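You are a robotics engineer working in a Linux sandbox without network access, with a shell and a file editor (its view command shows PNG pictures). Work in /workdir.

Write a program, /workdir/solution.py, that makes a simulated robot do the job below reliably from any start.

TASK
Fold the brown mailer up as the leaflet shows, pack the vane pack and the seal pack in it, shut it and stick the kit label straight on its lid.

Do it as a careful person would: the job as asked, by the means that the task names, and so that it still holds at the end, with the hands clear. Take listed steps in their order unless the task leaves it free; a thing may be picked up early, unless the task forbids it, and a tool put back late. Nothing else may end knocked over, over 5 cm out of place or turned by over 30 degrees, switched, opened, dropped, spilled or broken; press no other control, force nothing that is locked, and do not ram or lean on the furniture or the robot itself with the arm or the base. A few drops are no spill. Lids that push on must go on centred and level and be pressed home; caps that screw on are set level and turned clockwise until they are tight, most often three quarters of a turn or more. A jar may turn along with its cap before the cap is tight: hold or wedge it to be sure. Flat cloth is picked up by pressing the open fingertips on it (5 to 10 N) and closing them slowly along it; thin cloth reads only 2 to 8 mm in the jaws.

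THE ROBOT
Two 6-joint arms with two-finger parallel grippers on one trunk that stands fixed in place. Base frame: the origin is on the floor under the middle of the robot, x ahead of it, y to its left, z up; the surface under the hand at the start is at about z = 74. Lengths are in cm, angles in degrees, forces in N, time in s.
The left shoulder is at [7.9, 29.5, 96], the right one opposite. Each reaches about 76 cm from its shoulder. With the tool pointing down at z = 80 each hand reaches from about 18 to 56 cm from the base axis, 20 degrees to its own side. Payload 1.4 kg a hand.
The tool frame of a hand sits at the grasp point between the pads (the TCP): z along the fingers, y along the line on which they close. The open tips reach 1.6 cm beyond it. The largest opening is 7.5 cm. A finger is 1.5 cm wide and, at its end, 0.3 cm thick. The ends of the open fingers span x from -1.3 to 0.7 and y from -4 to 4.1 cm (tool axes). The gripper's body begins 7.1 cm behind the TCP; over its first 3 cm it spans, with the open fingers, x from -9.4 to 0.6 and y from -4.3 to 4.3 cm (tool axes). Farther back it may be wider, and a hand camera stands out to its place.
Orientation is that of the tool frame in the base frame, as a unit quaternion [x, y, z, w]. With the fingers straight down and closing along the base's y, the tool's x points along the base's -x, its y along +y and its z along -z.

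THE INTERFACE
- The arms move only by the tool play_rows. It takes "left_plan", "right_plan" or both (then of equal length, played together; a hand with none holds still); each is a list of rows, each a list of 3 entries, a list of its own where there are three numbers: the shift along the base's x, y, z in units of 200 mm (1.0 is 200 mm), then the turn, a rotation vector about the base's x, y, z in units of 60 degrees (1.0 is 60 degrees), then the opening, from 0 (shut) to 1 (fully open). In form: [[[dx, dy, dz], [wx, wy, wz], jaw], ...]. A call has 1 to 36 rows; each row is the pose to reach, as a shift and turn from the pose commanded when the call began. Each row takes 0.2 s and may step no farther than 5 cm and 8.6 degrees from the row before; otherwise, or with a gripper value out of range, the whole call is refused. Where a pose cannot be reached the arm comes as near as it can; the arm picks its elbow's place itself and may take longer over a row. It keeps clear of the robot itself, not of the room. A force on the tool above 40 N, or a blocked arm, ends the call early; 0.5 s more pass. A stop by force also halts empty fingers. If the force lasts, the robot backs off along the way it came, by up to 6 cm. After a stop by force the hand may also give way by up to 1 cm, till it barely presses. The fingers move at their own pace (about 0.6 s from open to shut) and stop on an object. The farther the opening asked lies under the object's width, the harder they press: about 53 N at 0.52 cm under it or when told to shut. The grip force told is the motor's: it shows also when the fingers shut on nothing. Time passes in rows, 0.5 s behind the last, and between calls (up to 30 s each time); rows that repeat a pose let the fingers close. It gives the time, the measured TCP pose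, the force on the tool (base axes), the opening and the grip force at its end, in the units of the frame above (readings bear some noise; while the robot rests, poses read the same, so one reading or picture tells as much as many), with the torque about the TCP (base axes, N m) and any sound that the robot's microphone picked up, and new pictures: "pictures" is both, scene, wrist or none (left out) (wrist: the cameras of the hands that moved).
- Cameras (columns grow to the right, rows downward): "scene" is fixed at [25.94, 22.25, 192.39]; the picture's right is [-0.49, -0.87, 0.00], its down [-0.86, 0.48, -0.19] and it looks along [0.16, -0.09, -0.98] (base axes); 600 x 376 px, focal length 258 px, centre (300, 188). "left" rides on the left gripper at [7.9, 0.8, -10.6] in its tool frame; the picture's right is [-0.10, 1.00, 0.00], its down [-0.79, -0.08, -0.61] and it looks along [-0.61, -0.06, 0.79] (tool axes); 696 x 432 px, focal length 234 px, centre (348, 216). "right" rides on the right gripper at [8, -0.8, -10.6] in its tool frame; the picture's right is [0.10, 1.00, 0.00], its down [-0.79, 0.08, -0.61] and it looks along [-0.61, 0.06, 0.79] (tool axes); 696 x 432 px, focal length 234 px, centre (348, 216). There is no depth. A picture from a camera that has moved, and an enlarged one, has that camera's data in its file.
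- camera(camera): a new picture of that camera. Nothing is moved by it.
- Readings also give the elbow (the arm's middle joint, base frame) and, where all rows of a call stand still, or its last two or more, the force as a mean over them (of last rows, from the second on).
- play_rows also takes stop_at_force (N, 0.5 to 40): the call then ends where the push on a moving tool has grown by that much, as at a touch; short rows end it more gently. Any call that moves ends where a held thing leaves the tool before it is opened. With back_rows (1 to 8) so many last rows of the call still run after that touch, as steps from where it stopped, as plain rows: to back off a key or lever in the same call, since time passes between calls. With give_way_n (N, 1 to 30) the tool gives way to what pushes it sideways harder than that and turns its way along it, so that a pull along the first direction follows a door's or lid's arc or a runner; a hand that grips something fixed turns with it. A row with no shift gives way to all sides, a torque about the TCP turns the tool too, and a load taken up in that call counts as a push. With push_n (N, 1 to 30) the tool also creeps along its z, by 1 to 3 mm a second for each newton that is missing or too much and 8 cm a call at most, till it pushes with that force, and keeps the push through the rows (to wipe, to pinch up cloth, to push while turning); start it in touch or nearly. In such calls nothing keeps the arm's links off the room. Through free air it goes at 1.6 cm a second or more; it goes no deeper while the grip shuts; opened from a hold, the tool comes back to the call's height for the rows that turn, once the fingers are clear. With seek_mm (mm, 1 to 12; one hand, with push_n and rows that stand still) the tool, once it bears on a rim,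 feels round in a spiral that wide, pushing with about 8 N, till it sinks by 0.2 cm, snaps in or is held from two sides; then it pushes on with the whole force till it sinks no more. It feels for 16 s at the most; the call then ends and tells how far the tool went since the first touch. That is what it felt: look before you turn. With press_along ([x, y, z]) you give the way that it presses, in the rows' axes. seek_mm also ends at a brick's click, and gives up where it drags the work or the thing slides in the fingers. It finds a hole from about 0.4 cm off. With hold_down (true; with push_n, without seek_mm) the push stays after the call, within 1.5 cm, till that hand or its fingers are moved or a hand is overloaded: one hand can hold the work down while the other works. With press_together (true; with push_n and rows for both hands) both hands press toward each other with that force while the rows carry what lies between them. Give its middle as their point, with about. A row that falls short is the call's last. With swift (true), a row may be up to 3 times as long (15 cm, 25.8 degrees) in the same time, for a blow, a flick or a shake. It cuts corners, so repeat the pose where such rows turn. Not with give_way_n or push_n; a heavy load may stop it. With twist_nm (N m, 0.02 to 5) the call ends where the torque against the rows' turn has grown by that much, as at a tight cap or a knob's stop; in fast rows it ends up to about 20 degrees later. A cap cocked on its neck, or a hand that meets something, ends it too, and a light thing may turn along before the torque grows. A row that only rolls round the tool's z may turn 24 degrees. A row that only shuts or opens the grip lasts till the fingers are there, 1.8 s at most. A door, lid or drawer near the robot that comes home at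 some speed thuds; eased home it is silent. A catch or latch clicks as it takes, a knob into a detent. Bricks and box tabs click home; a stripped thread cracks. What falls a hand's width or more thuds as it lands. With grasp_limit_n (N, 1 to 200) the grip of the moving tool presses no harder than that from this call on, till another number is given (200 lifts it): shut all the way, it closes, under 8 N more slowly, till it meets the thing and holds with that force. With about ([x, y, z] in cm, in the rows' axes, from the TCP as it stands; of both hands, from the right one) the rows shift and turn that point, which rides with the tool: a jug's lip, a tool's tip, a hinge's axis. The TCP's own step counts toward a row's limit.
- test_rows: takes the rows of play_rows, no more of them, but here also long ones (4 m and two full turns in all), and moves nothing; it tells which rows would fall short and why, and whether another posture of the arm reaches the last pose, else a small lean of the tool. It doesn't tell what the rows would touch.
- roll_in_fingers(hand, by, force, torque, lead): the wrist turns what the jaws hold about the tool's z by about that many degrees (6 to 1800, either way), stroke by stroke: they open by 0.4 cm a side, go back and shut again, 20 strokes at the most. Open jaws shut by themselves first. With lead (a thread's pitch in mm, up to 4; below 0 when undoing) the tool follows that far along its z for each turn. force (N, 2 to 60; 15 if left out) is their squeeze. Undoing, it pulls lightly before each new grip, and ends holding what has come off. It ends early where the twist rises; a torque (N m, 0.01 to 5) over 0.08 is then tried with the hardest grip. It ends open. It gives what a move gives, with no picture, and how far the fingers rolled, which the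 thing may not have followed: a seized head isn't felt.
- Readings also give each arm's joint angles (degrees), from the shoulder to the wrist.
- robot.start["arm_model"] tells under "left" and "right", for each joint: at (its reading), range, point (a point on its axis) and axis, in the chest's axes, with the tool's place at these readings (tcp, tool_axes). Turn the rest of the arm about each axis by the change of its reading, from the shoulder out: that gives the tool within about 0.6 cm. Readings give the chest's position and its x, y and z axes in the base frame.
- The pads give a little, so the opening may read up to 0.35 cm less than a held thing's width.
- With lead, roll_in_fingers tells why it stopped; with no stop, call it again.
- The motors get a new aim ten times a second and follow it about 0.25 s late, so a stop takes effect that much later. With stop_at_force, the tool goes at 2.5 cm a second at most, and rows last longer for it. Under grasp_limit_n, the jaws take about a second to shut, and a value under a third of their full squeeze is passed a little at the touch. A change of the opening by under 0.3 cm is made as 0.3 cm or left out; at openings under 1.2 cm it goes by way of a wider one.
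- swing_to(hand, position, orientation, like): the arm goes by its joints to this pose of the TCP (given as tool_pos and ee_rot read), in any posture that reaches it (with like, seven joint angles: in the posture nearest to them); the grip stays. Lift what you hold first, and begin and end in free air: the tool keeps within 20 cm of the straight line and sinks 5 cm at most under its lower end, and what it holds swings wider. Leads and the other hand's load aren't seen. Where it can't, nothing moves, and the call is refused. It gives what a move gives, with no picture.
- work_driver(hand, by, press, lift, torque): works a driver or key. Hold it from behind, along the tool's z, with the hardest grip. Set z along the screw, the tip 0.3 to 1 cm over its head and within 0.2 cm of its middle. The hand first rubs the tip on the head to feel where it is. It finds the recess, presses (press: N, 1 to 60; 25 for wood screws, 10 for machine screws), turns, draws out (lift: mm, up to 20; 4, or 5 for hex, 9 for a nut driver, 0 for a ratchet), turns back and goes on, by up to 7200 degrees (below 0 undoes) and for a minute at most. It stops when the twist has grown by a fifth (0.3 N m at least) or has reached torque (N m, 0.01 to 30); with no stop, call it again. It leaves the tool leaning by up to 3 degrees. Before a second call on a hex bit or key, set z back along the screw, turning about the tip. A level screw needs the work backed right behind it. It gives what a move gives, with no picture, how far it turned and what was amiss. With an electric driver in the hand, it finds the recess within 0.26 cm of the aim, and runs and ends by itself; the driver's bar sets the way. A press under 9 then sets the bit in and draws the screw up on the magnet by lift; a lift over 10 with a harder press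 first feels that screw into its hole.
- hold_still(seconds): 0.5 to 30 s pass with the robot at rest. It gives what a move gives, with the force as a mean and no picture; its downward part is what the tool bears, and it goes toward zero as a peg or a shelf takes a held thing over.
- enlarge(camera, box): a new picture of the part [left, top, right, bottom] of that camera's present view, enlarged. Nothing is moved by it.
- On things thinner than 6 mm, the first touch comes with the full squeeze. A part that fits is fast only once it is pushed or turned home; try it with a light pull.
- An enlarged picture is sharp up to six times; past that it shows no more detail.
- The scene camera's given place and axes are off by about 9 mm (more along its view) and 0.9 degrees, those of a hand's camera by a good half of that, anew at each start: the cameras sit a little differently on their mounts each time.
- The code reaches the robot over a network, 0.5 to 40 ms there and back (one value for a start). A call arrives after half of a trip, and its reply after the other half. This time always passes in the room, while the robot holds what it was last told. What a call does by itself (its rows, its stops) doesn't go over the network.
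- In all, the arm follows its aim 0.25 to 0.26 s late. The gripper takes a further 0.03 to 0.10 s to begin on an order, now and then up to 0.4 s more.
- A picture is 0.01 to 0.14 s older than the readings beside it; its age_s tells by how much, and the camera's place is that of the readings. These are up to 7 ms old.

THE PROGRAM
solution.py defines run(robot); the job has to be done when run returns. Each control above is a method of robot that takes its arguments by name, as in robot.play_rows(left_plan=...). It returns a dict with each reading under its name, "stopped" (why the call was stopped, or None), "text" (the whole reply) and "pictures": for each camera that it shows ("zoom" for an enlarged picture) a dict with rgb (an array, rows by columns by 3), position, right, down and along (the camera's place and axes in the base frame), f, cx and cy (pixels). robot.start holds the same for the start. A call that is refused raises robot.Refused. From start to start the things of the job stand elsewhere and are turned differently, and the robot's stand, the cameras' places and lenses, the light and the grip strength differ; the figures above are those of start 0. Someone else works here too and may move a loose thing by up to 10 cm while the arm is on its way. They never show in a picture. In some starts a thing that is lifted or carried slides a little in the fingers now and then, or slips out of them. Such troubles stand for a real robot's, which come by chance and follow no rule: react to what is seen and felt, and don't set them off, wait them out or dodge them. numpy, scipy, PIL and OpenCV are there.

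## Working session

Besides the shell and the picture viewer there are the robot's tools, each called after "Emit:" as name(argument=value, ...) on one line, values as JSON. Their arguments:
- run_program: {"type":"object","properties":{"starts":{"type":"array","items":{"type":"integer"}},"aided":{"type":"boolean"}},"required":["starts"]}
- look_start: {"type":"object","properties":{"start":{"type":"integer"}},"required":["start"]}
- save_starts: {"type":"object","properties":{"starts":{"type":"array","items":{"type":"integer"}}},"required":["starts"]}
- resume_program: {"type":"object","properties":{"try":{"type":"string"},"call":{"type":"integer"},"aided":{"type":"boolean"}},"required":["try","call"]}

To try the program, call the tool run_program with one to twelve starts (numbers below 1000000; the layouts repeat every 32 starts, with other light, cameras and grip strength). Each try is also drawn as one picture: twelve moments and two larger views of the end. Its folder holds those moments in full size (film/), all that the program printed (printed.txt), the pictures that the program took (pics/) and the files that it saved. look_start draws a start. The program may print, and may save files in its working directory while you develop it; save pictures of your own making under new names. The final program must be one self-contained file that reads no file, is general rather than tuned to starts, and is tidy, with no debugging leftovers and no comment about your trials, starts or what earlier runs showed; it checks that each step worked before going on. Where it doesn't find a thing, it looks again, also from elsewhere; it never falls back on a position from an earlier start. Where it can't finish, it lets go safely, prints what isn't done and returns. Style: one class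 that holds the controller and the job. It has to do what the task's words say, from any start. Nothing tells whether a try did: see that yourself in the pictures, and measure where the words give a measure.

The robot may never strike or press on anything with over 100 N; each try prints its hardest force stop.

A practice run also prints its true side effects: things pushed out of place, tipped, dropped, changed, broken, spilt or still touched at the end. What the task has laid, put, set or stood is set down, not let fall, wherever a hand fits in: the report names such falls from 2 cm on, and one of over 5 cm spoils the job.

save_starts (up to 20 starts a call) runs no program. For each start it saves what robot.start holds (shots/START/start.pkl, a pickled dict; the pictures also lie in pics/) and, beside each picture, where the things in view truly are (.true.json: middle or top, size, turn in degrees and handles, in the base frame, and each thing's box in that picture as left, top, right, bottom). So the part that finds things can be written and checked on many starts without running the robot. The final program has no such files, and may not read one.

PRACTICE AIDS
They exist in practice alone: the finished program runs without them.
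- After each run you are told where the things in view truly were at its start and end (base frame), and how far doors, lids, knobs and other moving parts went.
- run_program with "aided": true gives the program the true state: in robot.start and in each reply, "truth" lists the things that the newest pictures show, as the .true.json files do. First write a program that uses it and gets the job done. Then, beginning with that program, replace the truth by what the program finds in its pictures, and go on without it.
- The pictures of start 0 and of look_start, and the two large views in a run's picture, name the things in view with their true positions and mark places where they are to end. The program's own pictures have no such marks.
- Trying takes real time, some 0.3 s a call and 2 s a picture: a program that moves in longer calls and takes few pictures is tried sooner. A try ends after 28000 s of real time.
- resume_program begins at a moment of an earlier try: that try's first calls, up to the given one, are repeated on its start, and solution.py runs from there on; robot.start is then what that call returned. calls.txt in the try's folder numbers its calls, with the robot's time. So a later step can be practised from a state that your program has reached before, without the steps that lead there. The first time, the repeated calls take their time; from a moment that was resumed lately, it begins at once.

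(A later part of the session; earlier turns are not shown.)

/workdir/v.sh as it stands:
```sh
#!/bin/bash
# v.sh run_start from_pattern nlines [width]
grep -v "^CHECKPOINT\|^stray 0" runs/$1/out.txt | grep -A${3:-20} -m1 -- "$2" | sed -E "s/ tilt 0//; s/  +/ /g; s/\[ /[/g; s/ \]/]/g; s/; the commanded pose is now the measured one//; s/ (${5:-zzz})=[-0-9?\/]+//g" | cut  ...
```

```bash
cd /workdir; ./v.sh $(ls runs | tail -1) "pinch front" 45 200 "lid|flap|lw|rw|ro|rt|ri|rfe|rbe"
```

```text
695 #394 pinch front front=90 back=83 lfe=90 lbe=82 lo=52 lt=42 li=69 box [45.3, 0.2] -79.0 r [5.02 -6.18 4.36] want [5. -6.15 4.4] F [0.7 -1.15 0.5] w 0.26
700 #397 squared front=90 back=90 lfe=90 lbe=87 lo=50 lt=42 li=69 box [45.2, 0.2] -79.0 l [-12.56 9.6 3.63] want [-12.5 9.5 3.5] F [0.53 -6.31 3.1] w 0.0
707 #399 raised front=90 back=90 lfe=91 lbe=90 lo=90 lt=42 li=68 box [45.3, 0.1] -80.0 l [-10.13 0.04 5.37] want [-9.95 0. 4.91] F [-9.97 -1.05 4.2] w 0.0
709 #401 open front=90 back=90 lfe=91 lbe=87 lo=52 lt=42 li=68 box [45.3, 0.1] -80.0 l [-16.03 -0.03 6.66] want [-15.9 -0. 6.7] F [-0.13 0.94 -1.] w 5.96
717 #403 rolled front=90 back=89 lfe=91 lbe=90 lo=89 lt=63 li=101 box [45.4, 0.1] -80.0 l [-8.6 -0.41 0.96] want [-8.6 -0. 1.3] F [-3.67 -2.15 1.4] w 2.7
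718 #405 1.2 front=91 back=89 lfe=90 lbe=90 lo=90 lt=66 li=111 box [45.4, 0.0] -80.0 l [-9.55 -0.17 1.19] want [-9.3 -0. 1.4] F [2.04 1.65 -1.9] w 1.18
721 #407 0.95 front=91 back=88 lfe=90 lbe=90 lo=90 lt=64 li=116 box [45.4, 0.0] -80.0 tilt 1 l [-9.61 -0.23 2.24] want [-9.43 0. 2.7] F [1.2 1.5 -2.3] w 0.93
722 #409 dragged front=90 back=88 lfe=90 lbe=90 lo=90 lt=72 li=108 box [45.4, 0.0] -80.0 l [-9.62 -0.56 0.5] want [-9.43 0. 1.2] F [-1.44 -1.15 6.] w 0.93
725 #411 0.8 front=91 back=87 lfe=90 lbe=90 lo=90 lt=64 li=116 box [45.4, 0.0] -80.0 tilt 1 l [-9.66 -0.29 2.16] want [-9.5 0. 2.7] F [0.39 0.44 -3.7] w 0.85
727 #413 dragged front=90 back=87 lfe=90 lbe=90 lo=90 lt=63 li=116 box [45.4, 0.0] -80.0 l [-9.58 -0.48 1.85] want [-9.5 0. 1.2] F [-1.47 -2.37 14.6] w 0.81
730 #415 1.05 front=91 back=87 lfe=90 lbe=90 lo=90 lt=64 li=114 box [45.4, 0.0] -80.0 tilt 1 l [-9.48 -0.22 2.37] want [-9.38 0. 2.7] F [-0.34 0.37 -1.2] w 1.04
732 #417 dragged front=90 back=87 lfe=90 lbe=90 lo=90 lt=70 li=110 box [45.4, 0.0] -80.0 l [-9.74 -0.92 0.46] want [-9.38 0. 1.2] F [-0.43 -0.63 7.4] w 1.0
735 #419 0.9 front=91 back=86 lfe=90 lbe=90 lo=90 lt=64 li=116 box [45.4, 0.0] -80.0 tilt 1 l [-9.63 -0.44 2.15] want [-9.45 0. 2.7] F [1.5 0.94 -3.5] w 0.81
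736 #421 dragged front=91 back=86 lfe=90 lbe=90 lo=90 lt=63 li=117 box [45.4, 0.0] -80.0 l [-9.62 -0.59 1.85] want [-9.45 0. 1.2] F [-0.34 0.37 16.2] w 0.81
739 #423 0.65 front=91 back=85 lfe=90 lbe=90 lo=90 lt=64 li=116 box [45.4, 0.0] -80.0 tilt 1 l [-9.64 -0.43 2.09] want [-9.57 0. 2.7] F [2.64 0.51 -2.8] w 0.89
741 #425 dragged front=90 back=85 lfe=90 lbe=90 lo=90 lt=64 li=116 box [45.4, 0.0] -80.0 l [-9.68 -0.53 1.76] want [-9.57 0. 1.2] F [-1.12 -1.62 16.5] w 0.89
749 #429 pressed front=90 back=85 lfe=90 lbe=83 lo=52 lt=43 li=69 box [45.3, 0.0] -80.0 l [-8.23 -0.01 8.24] want [-8.25 -0. 8.06] F [1.02 0.52 -0.6] w 0.0
LOOK 14 #438 box [45.5 -0.4 -79.9] err [0.1 -0.5 0.1] front=88/90 back=87/85 lfe=91/90 lbe=89/83 lo=50/52 lt=48/43 li=60/69
here [45.54 -0.44 -79.92] 1.0
place [39. 0. -90.] 2.3
carry front right [3.79 3.79 3.79]
776 #443 pinch front front=88 back=85 lfe=90 lbe=83 lo=51 lt=43? li=69 box [45.3, 0.1] -79.0 r [3.05 -6.12 3.88] want [3. -6.27 3.8] F [0.98 -0.78 1.1] w 0.22
LOOK 15 #452 box [39.2 0. -90.] err [0.2 -0.5 0.] front=86/87 back=87/85 lfe=91/90 lbe=89/83 lo=51/51 lt=47/43 li=61/69
805 #459 pinch front front=89 back=84 lfe=90 lbe=83 lo=51 lt=43 li=68 box [39.4, 0.5] -90.0 r [4.93 -5.9 4.62] want [5. -6.15 4.4] F [0.9 -0.4 0.2] w 0.26
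810 #462 squared front=90 back=90 lfe=90 lbe=87 lo=51 lt=43 li=68 box [39.3, 0.5] -89.0 l [-12.61 9.52 3.64] want [-12.5 9.5 3.5] F [1.2 -3.4 0.7] w 0.0
816 #464 raised front=90 back=90 lfe=91 lbe=90 lo=90 lt=43 li=68 box [39.4, 0.5] -90.0 l [-10.01 -0.32 5.11] want [-9.95 -0. 4.91] F [-10.6 -0.2 2.9] w 0.0
819 #466 open front=90 back=90 lfe=91 lbe=87 lo=52 lt=43 li=68 box [39.4, 0.5] -90.0 l [-16. -0.09 6.7] want [-15.9 -0. 6.7] F [0.4 -1.8 1.9] w 5.99
827 #468 rolled front=90 back=89 lfe=91 lbe=90 lo=90 lt=63 li=101 box [39.4, 0.3] -90.0 l [-8.55 -0.17 1.16] want [-8.6 -0. 1.3] F [-0.8 0.5 2.] w 2.63
828 #470 1.2 front=90 back=89 lfe=90 lbe=90 lo=90 lt=67 li=111 box [39.4, 0.3] -90.0 l [-9.47 0.05 1.27] want [-9.3 0. 1.4] F [0.7 1.3 -2.1] w 1.18
830 #472 0.95 front=91 back=88 lfe=90 lbe=90 lo=90 lt=65 li=115 box [39.4, 0.3] -90.0 tilt 2 l [-9.55 -0.14 2.38] want [-9.42 0. 2.7] F [1. 1.2 -2.9] w 0.93
832 #474 dragged front=90 back=88 lfe=90 lbe=90 lo=90 lt=73 li=107 box [39.4, 0.3] -90.0 l [-9.52 -0.39 1.08] want [-9.42 0. 1.2] F [0.1 0.3 8.8] w 0.93
835 #476 0.8 front=90 back=88 lfe=90 lbe=90 lo=90 lt=67 li=113 box [39.4, 0.3] -90.0 l [-9.52 -0.17 2.59] want [-9.5 0. 2.7] F [0.3 1.5 -0.2] w 0.85
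837 #478 dragged front=90 back=88 lfe=90 lbe=90 lo=90 lt=67 li=113 box [39.4, 0.3] -90.0 l [-9.51 -0.3 2.33] want [-9.5 0. 1.2] F [-2.3 -3.9 19.7] w 0.85
840 #480 1.05 front=91 back=87 lfe=90 lbe=90 lo=90 lt=64 li=114 box [39.4, 0.3] -90.0 tilt 2 l [-9.48 -0.19 2.5] want [-9.37 -0. 2.7] F [0. 0.7 -2.5] w 1.04
842 #482 dragged front=90 back=87 lfe=90 lbe=90 lo=90 lt=71 li=109 box [39.4, 0.3] -90.0 l [-9.56 -1.14 0.45] want [-9.37 -0. 1.2] F [0.1 -0.1 8.2] w 1.0
845 #484 0.9 front=91 back=86 lfe=90 lbe=90 lo=90 lt=64 li=116 box [39.4, 0.3] -90.0 tilt 2 l [-9.58 -0.43 2.3] want [-9.45 0. 2.7] F [0.8 0.4 -3.2] w 0.93
846 #486 dragged front=90 back=86 lfe=90 lbe=90 lo=90 lt=72 li=108 box [39.4, 0.3] -90.0 l [-9.59 -0.75 0.52] want [-9.45 0. 1.2] F [0.8 0.2 6.2] w 0.93
849 #488 0.65 front=91 back=85 lfe=90 lbe=90 lo=90 lt=64 li=116 box [39.5, 0.3] -90.0 tilt 2 l [-9.56 -0.19 2.38] want [-9.57 -0. 2.7] F [0.8 1.1 0.1] w 0.85
851 #490 dragged front=90 back=85 lfe=90 lbe=90 lo=90 lt=63 li=117 box [39.5, 0.3] -90.0 l [-9.56 -0.28 2.03] want [-9.57 -0. 1.2] F [-1.5 -2.9 16.9] w 0.85
858 #494 pressed front=90 back=86 lfe=90 lbe=84 lo=52 lt=43 li=69 box [39.5, 0.3] -90.0 l [-8.09 -0.21 8.32] want [-8.25 0. 8.06] F [0.8 0.4 -3.1] w 0.0
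LOOK 16 #503 box [39.6 -0.2 -90.8] err [0.2 -0.5 -0.8] front=89/90 back=88/86 lfe=91/90 lbe=89/84 lo=51/52 lt=49/43 li=60/69
here [39.64 -0.19 -90.8] 1.4
884 #510 pinch front front=90 back=85 lfe=90 lbe=83 lo=51 lt=43 li=69 box [39.5, 0.3] -90.0 r [5.01 -6.18 4.38] want [5. -6.15 4.4] F [0.12 -1.5 0.] w 0.26
889 #513 squared front=90 back=90 lfe=90 lbe=87 lo=51 lt=43 li=69 box [39.5, 0.3] -90.0 l [-12.59 9.43 3.51] want [-12.5 9.5 3.5] F [0.76 -4.09 1.4] w 0.0
896 #515 raised front=90 back=90 lfe=91 lbe=90 lo=90 lt=43 li=68 box [39.6, 0.2] -91.0 l [-10.01 -0.19 5.13] want [-9.95 0. 4.91] F [-8.9 -0.22 3.1] w 0.0
898 #517 open front=90 back=90 lfe=91 lbe=87 lo=52 lt=43 li=68 box [39.6, 0.2] -91.0 l [-15.94 -0.02 6.71] want [-15.9 -0. 6.7] F [0.78 1.31 -2.3] w 5.99
```

```bash
cd /workdir; ls; wc -l src/*.py; cat src/g_fold.py
```

```text
dev
dump.py
ed.py
geo.py
lint.py
m.png
m.sh
mk.py
mk.sh
mont.py
ms.sh
o.sh
pics
runs
s.sh
shots
solution.py
src
start0
v.sh
   166 src/a_head.py
   303 src/b_motion.py
   306 src/c_vision.py
   123 src/d_things.py
   209 src/e_slide.py
   105 src/f_packs.py
   386 src/g_fold.py
   110 src/h_shut.py
    69 src/harness.py
   163 src/i_label.py
    71 src/j_job.py
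     4 src/z_run.py
  2015 total

    # ------------------------------------------------------------------ folding

    @staticmethod
    def spring(angle, length):
        """The moment (N cm) with which a crease of some length resists being folded to an angle."""
        return 0.046 * length * min(angle, 0.48 * angle + 5)

    def plane(self, outward, along, camera, aside=0.0):
        """A maker of poses in the upright plane that leads from the box at a heading, `along` to its left.

        The flat of the fingers faces the box, the camera is to the plane's left (1) or right (-1), and
        the hand leans toward the camera by `aside`. The maker takes the place (out, up) of the point of
        the fingers that touches, how far the hand tilts outward, the force (out, up), and how far that
        point lies from the fingers' end.
        """
        origin, axes = self.box_frame()
        out = axes @ (*polar(outward), 0)
        left = np.cross(UP, out)
        upright = turn(*-camera * aside * out) @ axes @ tool_axes(outward - 90 * camera)

        def at(place, tilt, force=(0, 0), up=0.0, jaw=0.0, face=1):
            tilted = turn(*tilt * left)
            touch = origin + along * left + place[0] * out + place[1] * UP
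            tip = touch + tilted @ (face * (0.3 + 0.21 * up) * out - up * UP)
            return self.pose(tip, tilted @ upright, jaw, force[0] * out + force[1] * UP)
        return at

    @staticmethod
    def astride(at, outer, inner, force):
        """The pose in a plane that has the two fingertips at two places."""
        across = np.subtract(outer, inner)
        return at(np.add(outer, inner) / 2, -heading(across), force, jaw=np.linalg.norm(across) / JAW_SPAN, face=0)

    def hold(self, hand, pose):
        """Press the mailer to the table."""
        self.move(step=0.7, **{hand: [self.shifted(pose, 0), pose]})

    def hinge(self, name):
        """A point of a panel's crease and the axis about which it folds, in the base frame."""
        panel = PANELS[name]
        point, axes = self.on_panel(panel.parent, (*panel.crease, CARD / 2))
        return point, axes @ (panel.outward[1], -panel.outward[0], 0)

    def bear(self, hand, name, bent, angle, seconds):
        """Hold a panel at an angle until its crease has taken a set; `bent` gives the hand's pose for an angle."""
        if self.rehearsal is not None:
            return
        point, axis = self.hinge(name)
        aim = angle
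        for pause in (0.5, 0.1 * seconds, 0.2 * seconds, 0.3 * seconds)[:2 + int(seconds) // 10]:
            self.wait(max(pause, 0.5))
            got, wanted = (np.cross(axis, tip - point) for tip in (self.fingertip(hand), self.tip_of(bent(angle))))
            aim = np.clip(aim + heading((got @ wanted, np.cross(got, wanted) @ axis)), angle - 30, angle + 25)
            self.push(hand, [bent(aim)], 0.5)
        self.wait(max(0.4 * seconds, 0.5))

    @staticmethod
    def chain_end(crease, widths, angles):
        """Where (out, up) a row of panels ends when each is bent by an angle against the one before."""
        return (crease, 0) + sum(polar(angle, width) for angle, width in zip(np.cumsum(angles), widths))

    def overrun(self, hand):
        """How far a fingertip has run ahead over the table, as it does when nothing bears its force."""
        if self.rehearsal is not None:
            return 0
        return (self.fingertip(hand) - self.tip_of(self.goal[hand]))[:2] @ polar(heading(self.goal[hand].force))

    def pry(self, hand, name, along, held):
        """Raise the free edge of the front wall or the flap by friction, so far that it stays off the table.

        The other hand holds the card down `held` cm behind that edge.
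        """
        way, other = PANELS[name].outward[1], OTHER[hand]
        crease, edge = way * PANELS[name].crease[1], max(way * y for _, y in PANELS[name].outline)
        length = 2 * max(x for x, _ in PANELS[name].outline)
        at = self.plane(90 * way, along, way, 8)
        hold = self.box_pose((along, way * (edge - held), CARD), 0, (0, -43 * way), force=-18 * UP)

        def bent(angle, press, off=0.0):
            force = polar(angle + 90, self.spring(angle, length) / (edge - crease)) if angle else (0, -2.5)
            return at((crease + off, 0.2) + polar(angle, edge - crease), -5 - 0.15 * angle, force - polar(angle, press))

        ready = at((edge + 1, 2), -5)
        self.approach(**{hand: ready, other: self.shifted(hold, 2 * UP)})
        self.hold(other, hold)
        for _ in range(3):
            if self.catch_edge(hand, at, edge, 12):
                self.push(hand, [bent(angle, np.interp(angle, (20, 50), (12, 8))) for angle in range(0, 46, 5)], 0.7)
                self.wait(2)
            self.note('pried', hand)
            risen = self.overrun(hand) < 1.9
            if risen:
                self.push(hand, [bent(32, 7), bent(20, 3), bent(16, 0, 1.5), at((edge + 1.5, 3), -5)])
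                break
            self.push(hand, [self.shifted(self.goal[hand], 3 * UP), at((edge + 1.5, 4), -5), ready], 1.5)
        self.withdraw(other, 3)
        self.creased(name, 22 * risen)
        self.check(risen, f'the fingertip has slipped off the {name}')

    def fold_pose(self, at, crease, radius, length, angle, tilt):
        """The fingertip on the outer face of a panel that is bent to an angle."""
        return at((crease, CARD / 2) + polar(angle, radius) + polar(angle - 90, CARD / 2), tilt,
                  (polar(angle + 90) - polar(angle, 0.2)) * self.spring(angle, length) / radius)

    def raise_lid(self):
        """Pinch the flap and draw the lid up, taut, so that it is the back wall that bends."""
        at = self.plane(90, 0, 1, 10)
        on_bottom = self.box_pose((0, 3, CARD), 0, (0, -40), force=-18 * UP)

        def drawn(angle, pull=10, jaw=0.0, beyond=0.0):
            end = self.chain_end(6.15, (6.5, 14.7 + beyond), (angle, 0.2 * angle))
            force = polar(1.15 * angle, pull) + polar(1.15 * angle + 90, self.spring(angle, 19) / 21 * (pull > 0))
            return at(end, min(90 - 1.2 * angle, 60), force, jaw=jaw, face=0)

        self.approach(left=at((33, 2.5), 60, jaw=0.45, face=0), right=self.shifted(on_bottom, 2 * UP))
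        self.hold('right', on_bottom)
        self.move(step=1.5, left=[at(place, 60, jaw=0.45, face=0) for place in ((31, 2.4), (27.4, 2.3))])
        self.creased('flap', 0)
        self.pinch('left', 'flap')
        self.move(step=1.5, left=[drawn(angle) for angle in range(10, 71, 10)])
        self.wait(6)
        self.note('70', 'left', 'right')
        self.move(step=1.5, left=[drawn(60, 6), drawn(50, 3), drawn(40, 0)])
        self.move(dwell=2, left=drawn(40, 0, 0.6))
        self.move(left=drawn(40, 0, 0.6, 6), right=self.shifted(on_bottom, 2 * UP))
        self.creased('back', 36)
        self.creased('flap', 12)
        self.note('let go', 'left')

    def raise_back_wall(self):
        """Reach in under the lid and over-fold the back wall."""
        at = self.plane(90, 0, 1, 10)
        on_bottom = self.box_pose((0, -3.5, CARD), 0, (0, -46), force=-18 * UP)
        self.approach(left=at((30, 5), 66), right=self.shifted(on_bottom, 2 * UP))
        self.hold('right', on_bottom)

        def bent(angle, share=1.0):
            return self.fold_pose(at, 6.15, 4.8, 19 * share, angle, np.clip(140 - angle, 25, 68))

        self.move(step=2, left=[at((28, 3), 68), at((16, 2), 68)])
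        self.move(step=1, left=[at((11, 2), 68), bent(45, 0.5)])
        self.note('under', 'left')
        self.move(step=0.8, left=[bent(angle) for angle in range(55, 86, 10)])
        self.move(step=0.8, left=[bent(angle) for angle in range(95, 150, 9)])
        self.bear('left', 'back', bent, 148, 25)
        self.move(step=1.2, left=[bent(angle, (angle - 85) / 80) for angle in range(135, 84, -10)]
                  + [at((12, 6), 50), at((18, 12), 30)])
        self.note('done', 'left')
        self.withdraw('right', 10)
        for name, angle in (('back', 88), ('lid', 0), ('left back ear', -18), ('right back ear', -18)):
            self.creased(name, angle, 5)
        self.creased('flap', 12)

    def raise_front_wall(self):
        """Push the front wall up by its edge, then over-fold it; the fingertip stays well under the edge."""
        at, leant = self.plane(-90, 3.6, -1, 22), self.plane(-90, 3.8, -1, 33)
        hold, rest = self.box_pose((4.5, 1.7, 0.6), 180, (44, -6), force=-20 * UP), max(self.angle('front'), 20)

        def by_edge(angle):
            tilt, press, up = (np.interp(angle, (25, 41, 70), values)
                               for values in ((12, 12, 20), (6, 5, 0), (1.5, 2, 2.2)))
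            force = polar(angle + 90, 0.14 * (angle - rest)) - polar(angle, press)
            return at((6.15, 0) + polar(angle, 6.5), tilt, force, up=up)

        def bent(angle, share=1.0):
            return self.fold_pose(leant, 6.15, np.interp(angle, (100, 135), (4.5, 5)), 19 * share, angle,
                                  np.interp(angle, (75, 120), (22, 35)))

        self.approach(left=at((13.5, 2.6), 12, up=1.5), right=self.shifted(hold, 2 * UP))
        self.hold('right', hold)
        edge = [by_edge(angle) for angle in np.linspace(np.clip(rest - 5, 25, 65), 70, 6)]
        self.push('left', [self.shifted(edge[0], 0)] + edge
                  + [bent(angle, np.interp(angle, (80, 120), (0.7, 1))) for angle in range(80, 141, 10)])
        self.note('front 140', 'left', 'right')
        self.bear('left', 'front', bent, 143, 25)
        self.push('left', [bent(angle, (angle - 85) / 80) for angle in range(135, 84, -10)]
                  + [at((9, 6), 20), at((9, 10), 10)], 1.2)
        self.note('done', 'left', 'right')
        self.withdraw('right', 10)
        for name, angle in (('front', 87), ('left front ear', -14), ('right front ear', -14)):
            self.creased(name, angle, 5)

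    def push(self, hand, poses, step=0.8):
        """Lead one hand through some poses while the other, which holds the mailer down, braces against it."""
        hold = self.goal[OTHER[hand]]
        braced = [hold._replace(force=hold.force * UP - pose.force * (0.65, 0.65, 0)) for pose in poses]
        self.move(step, **{hand: poses, OTHER[hand]: braced})

    def fold_ear(self, hand, end):
        """Swing an ear in and almost against its wall, so that it stays across the bottom."""
        name = f'{hand} {"back" if end > 0 else "front"} ear'

        def bent(angle, share=0.8, **place):
            return self.ear_pose(hand, end, angle, share, **place)

        start = min(self.angle(name), -16)
        self.push(hand, [bent(start - 18, 0, radius=7, height=3), bent(start - 20, 0)]
                  + [bent(angle) for angle in np.linspace(start, 150, 12)], 1.1)
        self.bear(hand, name, bent, 156, 10)
        self.push(hand, [bent(angle, (angle - 90) / 100) for angle in range(140, 79, -15)] + [bent(60, 0)], 1.5)
        self.note('ear', hand)
        self.creased(name, 90)

    def grip_front(self, hand, other, low=False):
        """Pinch the front wall at a hand's own end and press it down, while the other hand goes to a pose.

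        The hand leans over the side wall; if `low`, so far that its wrist stays clear of the bent flap.
        """
        side, (x, z, lean) = -SIDE[hand], (4, 4.7, 48) if low else (5, 4.4, 35)
        grip = self.box_pose((x * side, -6.15, z), 90 + 90 * side, (lean * side, 0), 0.6)
        self.approach(**{hand: self.shifted(grip, -4.5 * grip.axes[:, 2]), OTHER[hand]: other})
        self.trim(hand)
        self.move(step=1.5, **{hand: grip})
        self.pinch(hand, 'front')
        self.move(step=0.5, **{hand: grip._replace(jaw=0.0, force=-14 * UP)})

    def release_front(self, hand):
        self.move(step=0.5, **{hand: self.shifted(self.goal[hand], 0)})
        self.move(dwell=2, **{hand: self.goal[hand]._replace(jaw=0.6)})
        self.withdraw(hand, 5)

    def ear_pose(self, hand, end, angle, share=0.0, radius=4.3, height=1.4):
        """The fingertip low on the outer face of the front (-1) or back (1) ear on a hand's side."""
        side, (angles, rolls, outward, backward) = -SIDE[hand], EAR_POSES[end]
        along, normal = (np.r_[polar(way), 0] * (side, -end, 1) for way in (angle, angle - 90))
        tip = (9.5 * side, 6.15 * end, height) + radius * along + (0.5 + 0.3 * abs(normal[0])) * normal
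        return self.box_pose(tip, 90 + side * np.interp(angle, angles, rolls),
                             (side * np.interp(angle, angles, outward), np.interp(angle, angles, backward)),
                             force=-normal * share * self.spring(angle + 15, 6) / radius)

    def behind(self, hand, x, y, force=0.0):
        """The fingertip low behind the back wall, `x` toward the hand's own end, and pushing forward."""
        side = -SIDE[hand]
        return self.box_pose((side * x, y, 3.5), 90, (side * 61, -1), force=(0, -force, 0))

    def square_back_wall(self, hand):
        """Nudge the back wall upright from behind: short of its set, a creased panel stays wherever it is put."""
        way = [(12.5, 9.8), (7.5, 9.8), (7.5, 8)] + [(7.5, 6.7, 1.5)] * 4 + [(7.5, 9), (12.5, 9.5)]
        self.push(hand, [self.behind(hand, *place) for place in way], 1.3)
        self.note('squared', hand)
        self.creased('back', 88, 3)

    def curl_side(self, hand):
        """Raise the free edge of a side flap by friction and curl it up, so that it stays off the table."""
        at = self.plane(90 + 90 * SIDE[hand], 0, SIDE[hand], 12)

        def curled(angle):
            outer = 0.3 * angle
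            end = self.chain_end(9.8, (6.86, 6.64), (outer, angle - outer))
            return at(end + (0, 0.2), np.interp(angle, (35, 100), (-5, 20)),
                      polar(angle + 90, 0.015 * angle) - polar(angle, np.interp(angle, (10, 40, 90), (8, 6.5, 1.5))),
                      np.interp(angle, (45, 90), (0, 1.5)))

        self.creased(hand + ' top', 0)
        for _ in range(5):
            self.push(hand, [at((24.5, 4), -5), at((24.3, 1.5), -5)], 3)
            if self.catch_edge(hand, at, 23.3, 8):
                self.push(hand, [curled(angle) for angle in range(5, 50, 7)], 0.7)
                self.note('47', hand, cam=hand)
                if self.overrun(hand) < 1:
                    break
            self.push(hand, [self.shifted(self.goal[hand], 2 * UP)])
        else:
            raise RuntimeError(f'the {hand} flap does not rise')
        self.push(hand, [curled(angle) for angle in range(55, 106, 10)], 1)
        self.wait(1.5)
        self.push(hand, [at((20, 9), 30), at((25, 6), 45), at((23, 2.3), 55)], 2)
        self.note('curled', hand, cam=hand)
        self.creased(hand + ' top', 42)

    def roll_side(self, hand):
        """Get under a curled side flap, raise it and roll it over the ears between the jaws, till its tabs drop in.

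        The flap is first lifted by its curled part, so that there is room for the fingers under the outer wall.
        """
        at = self.plane(90 + 90 * SIDE[hand], 0, SIDE[hand], 25)

        def lifted(angle, share=1.0):
            bend = 42 + 0.25 * angle
            return at(self.chain_end(9.8, (6.67, 2.5), (angle, bend)), 55,
                      polar(angle + bend + 90, share * self.spring(angle, 12.5) / 6.5))

        def raised(angle, share=1.0):
            return self.fold_pose(at, 9.8, 5, 12.5 * share, angle, 55)

        def astride(outer, inner, force=(0, 0)):
            return self.astride(at, outer, inner, force)

        def rolled(bend):
            inner = self.chain_end(9.8, (6.67, 0.68, 4.4), (90, bend / 2, bend / 2)) + polar(bend, 0.3)
            return astride((9.95, min(5.2, inner[1])), inner, (-4, -3 * np.sin(np.radians(bend))))

        def pinched(width, height=1.4, force=(-1, 0)):
            return astride((9.9, height), (9.9 - width, height), force)

        if self.angle(hand + ' outer') < 18:
            self.push(hand, [at((20, 2.1), 55)] + [lifted(angle) for angle in (3, 10, 20, 30, 40, 50, 58)], 0.8)
            self.wait(1)
            self.note('lifted', hand, cam=None)
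            self.push(hand, [lifted(angle, 0) for angle in (45, 30, 15)], 1.5)
            self.note('lowered', hand, cam=hand)
        self.push(hand, [at((18, 1.8), 55), at((15.2, 1.7), 55)] + [raised(angle) for angle in range(32, 93, 10)], 1)
        self.note('raised', hand, cam=None)
        self.push(hand, [raised(70, 0.5), raised(50, 0), at((15, 4), 58)] + [astride((17.2, 4), (14.6, 9.4))] * 2, 1.5)
        self.note('open', hand, cam=hand)
        self.push(hand, [astride((12, 5), (9.4, 10.4), (-3, 0))] + [rolled(bend) for bend in range(50, 141, 10)]
                  + [pinched(width, height, (-3, -4)) for width, height in ((4.2, 2), (3.2, 1.3), (2.6, 1.3))])
        self.note('rolled', hand, cam=hand)
        clicks = self.clicks
        self.push(hand, [pinched(1.2)] * 4)
        self.note('1.2', hand, cam=hand)
        for width in (0.95, 0.8, 1.05, 0.9, 0.65):
            self.push(hand, [pinched(1.6)] * 2 + [pinched(1.6, 2.7)] * 2 + [pinched(width, 2.7)] * 5)
            self.note(f'{width}', hand, cam=hand)
            self.push(hand, [pinched(width, 1.2, (-1, -10))] * 3, 0.4)
            self.note('dragged', hand, cam=hand)
            if self.clicks > clicks + 1:
                break
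        self.push(hand, [pinched(1.5)] * 2 + [pinched(2.6, force=(0, 0)), at((9.3, 8.5), 0, jaw=0.35, face=0)], 1.5)
        self.push(hand, [at((9, 9), 50, up=1.5)], 2)
        self.push(hand, [at((8.7, 6.8), 50, (0, -force), up=1.5) for force in (0, 6, 12, 12, 12, 0)]
                  + [at((9, 9.5), 50, up=1.5)])
        self.note('pressed', hand, cam=hand)
        for part, sprung in (('outer', 51), ('top', 53), ('inner', 62)):
            self.creased(f'{hand} {part}', *((89.6, 2) if self.clicks > clicks else (sprung,)))

    def fold_side(self, hand):
        """Curl the side flap on a hand's side up, unless it is, and roll it over the ears."""
        at = self.plane(90 + 90 * SIDE[hand], 0, SIDE[hand], 12)
        flat = self.angle(hand + ' top') + self.angle(hand + ' inner') + self.angle(hand + ' outer') < 30
        ready = at((24.5, 4), -5) if flat else at((25, 3), 55)
        if self.side_is_locked(OTHER[hand]):
            self.grip_front(OTHER[hand], ready)
        else:
            self.grip_front(OTHER[hand], self.behind(hand, 12.5, 9.8))
            self.square_back_wall(hand)
            self.travel(**{hand: ready})
        if flat:
            self.curl_side(hand)
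        self.roll_side(hand)
        self.release_front(OTHER[hand])
        self.creased('front', 89, 3)

    def catch_edge(self, hand, at, edge, force):
        """Slide a fingertip over the table against an edge of the card; return whether the edge stops it.

        The push grows slowly, since a fingertip that jerks over the table hops on to the card.
        """
        self.trim(hand)
        self.push(hand, [at((edge + 0.8 * max(1 - press / 4, 0), 0.2), -5,
                            (-press, -np.interp(press, (4, 12), (2.5, 3.5))))
                         for press in (*np.arange(0, 6, 0.5), *range(6, force + 1))], 0.7)
        self.note('caught', hand, cam=None)
        return self.overrun(hand) < force / 6

    def fold_back(self):
        """Pry the front wall off the table while the card is flat, then stand the back wall up, with the lid on it."""
        if self.angle('front') < 10:
            self.pry('right', 'front', -2.6, 13.5)
            self.look()
            self.check(self.angle('front') >= 10, 'the front wall has not stayed up')
        if self.angle('back') < 22:
            if self.angle('flap') < 12:
                self.pry('left', 'flap', 0, 15)
            self.raise_lid()
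        self.raise_back_wall()

    def turn_in_ears(self, hand):
        """Turn in both ears on a hand's side."""
        self.grip_front(OTHER[hand], self.ear_pose(hand, -1, min(self.angle(hand + ' front ear'), -16) - 18, 0, 7, 3))
        self.fold_ear(hand, -1)
        self.push(hand, [self.box_pose((-17.5 * SIDE[hand], y, 3), 90, (-52 * SIDE[hand], -10)) for y in (0, 9)], 3)
        self.fold_ear(hand, 1)
        self.push(hand, [self.behind(hand, 12.5, 4)], 1.3)
        self.square_back_wall(hand)
        self.push(hand, [self.box_pose((-15 * SIDE[hand], 0, 2), 90, (-52 * SIDE[hand], -3))]
                  + [self.ear_pose(hand, -1, angle) for angle in (45, 70, 100, 100, 60)], 2)
        self.withdraw(hand, 5)
        self.release_front(OTHER[hand])

    def ears_are_in(self, hand):
        return all(72 < self.angle(f'{hand} {end} ear') < 125 for end in ('front', 'back'))

    def side_is_locked(self, hand):
        return self.angle(hand + ' outer') > 80 and self.angle(hand + ' top') + self.angle(hand + ' inner') > 150
```

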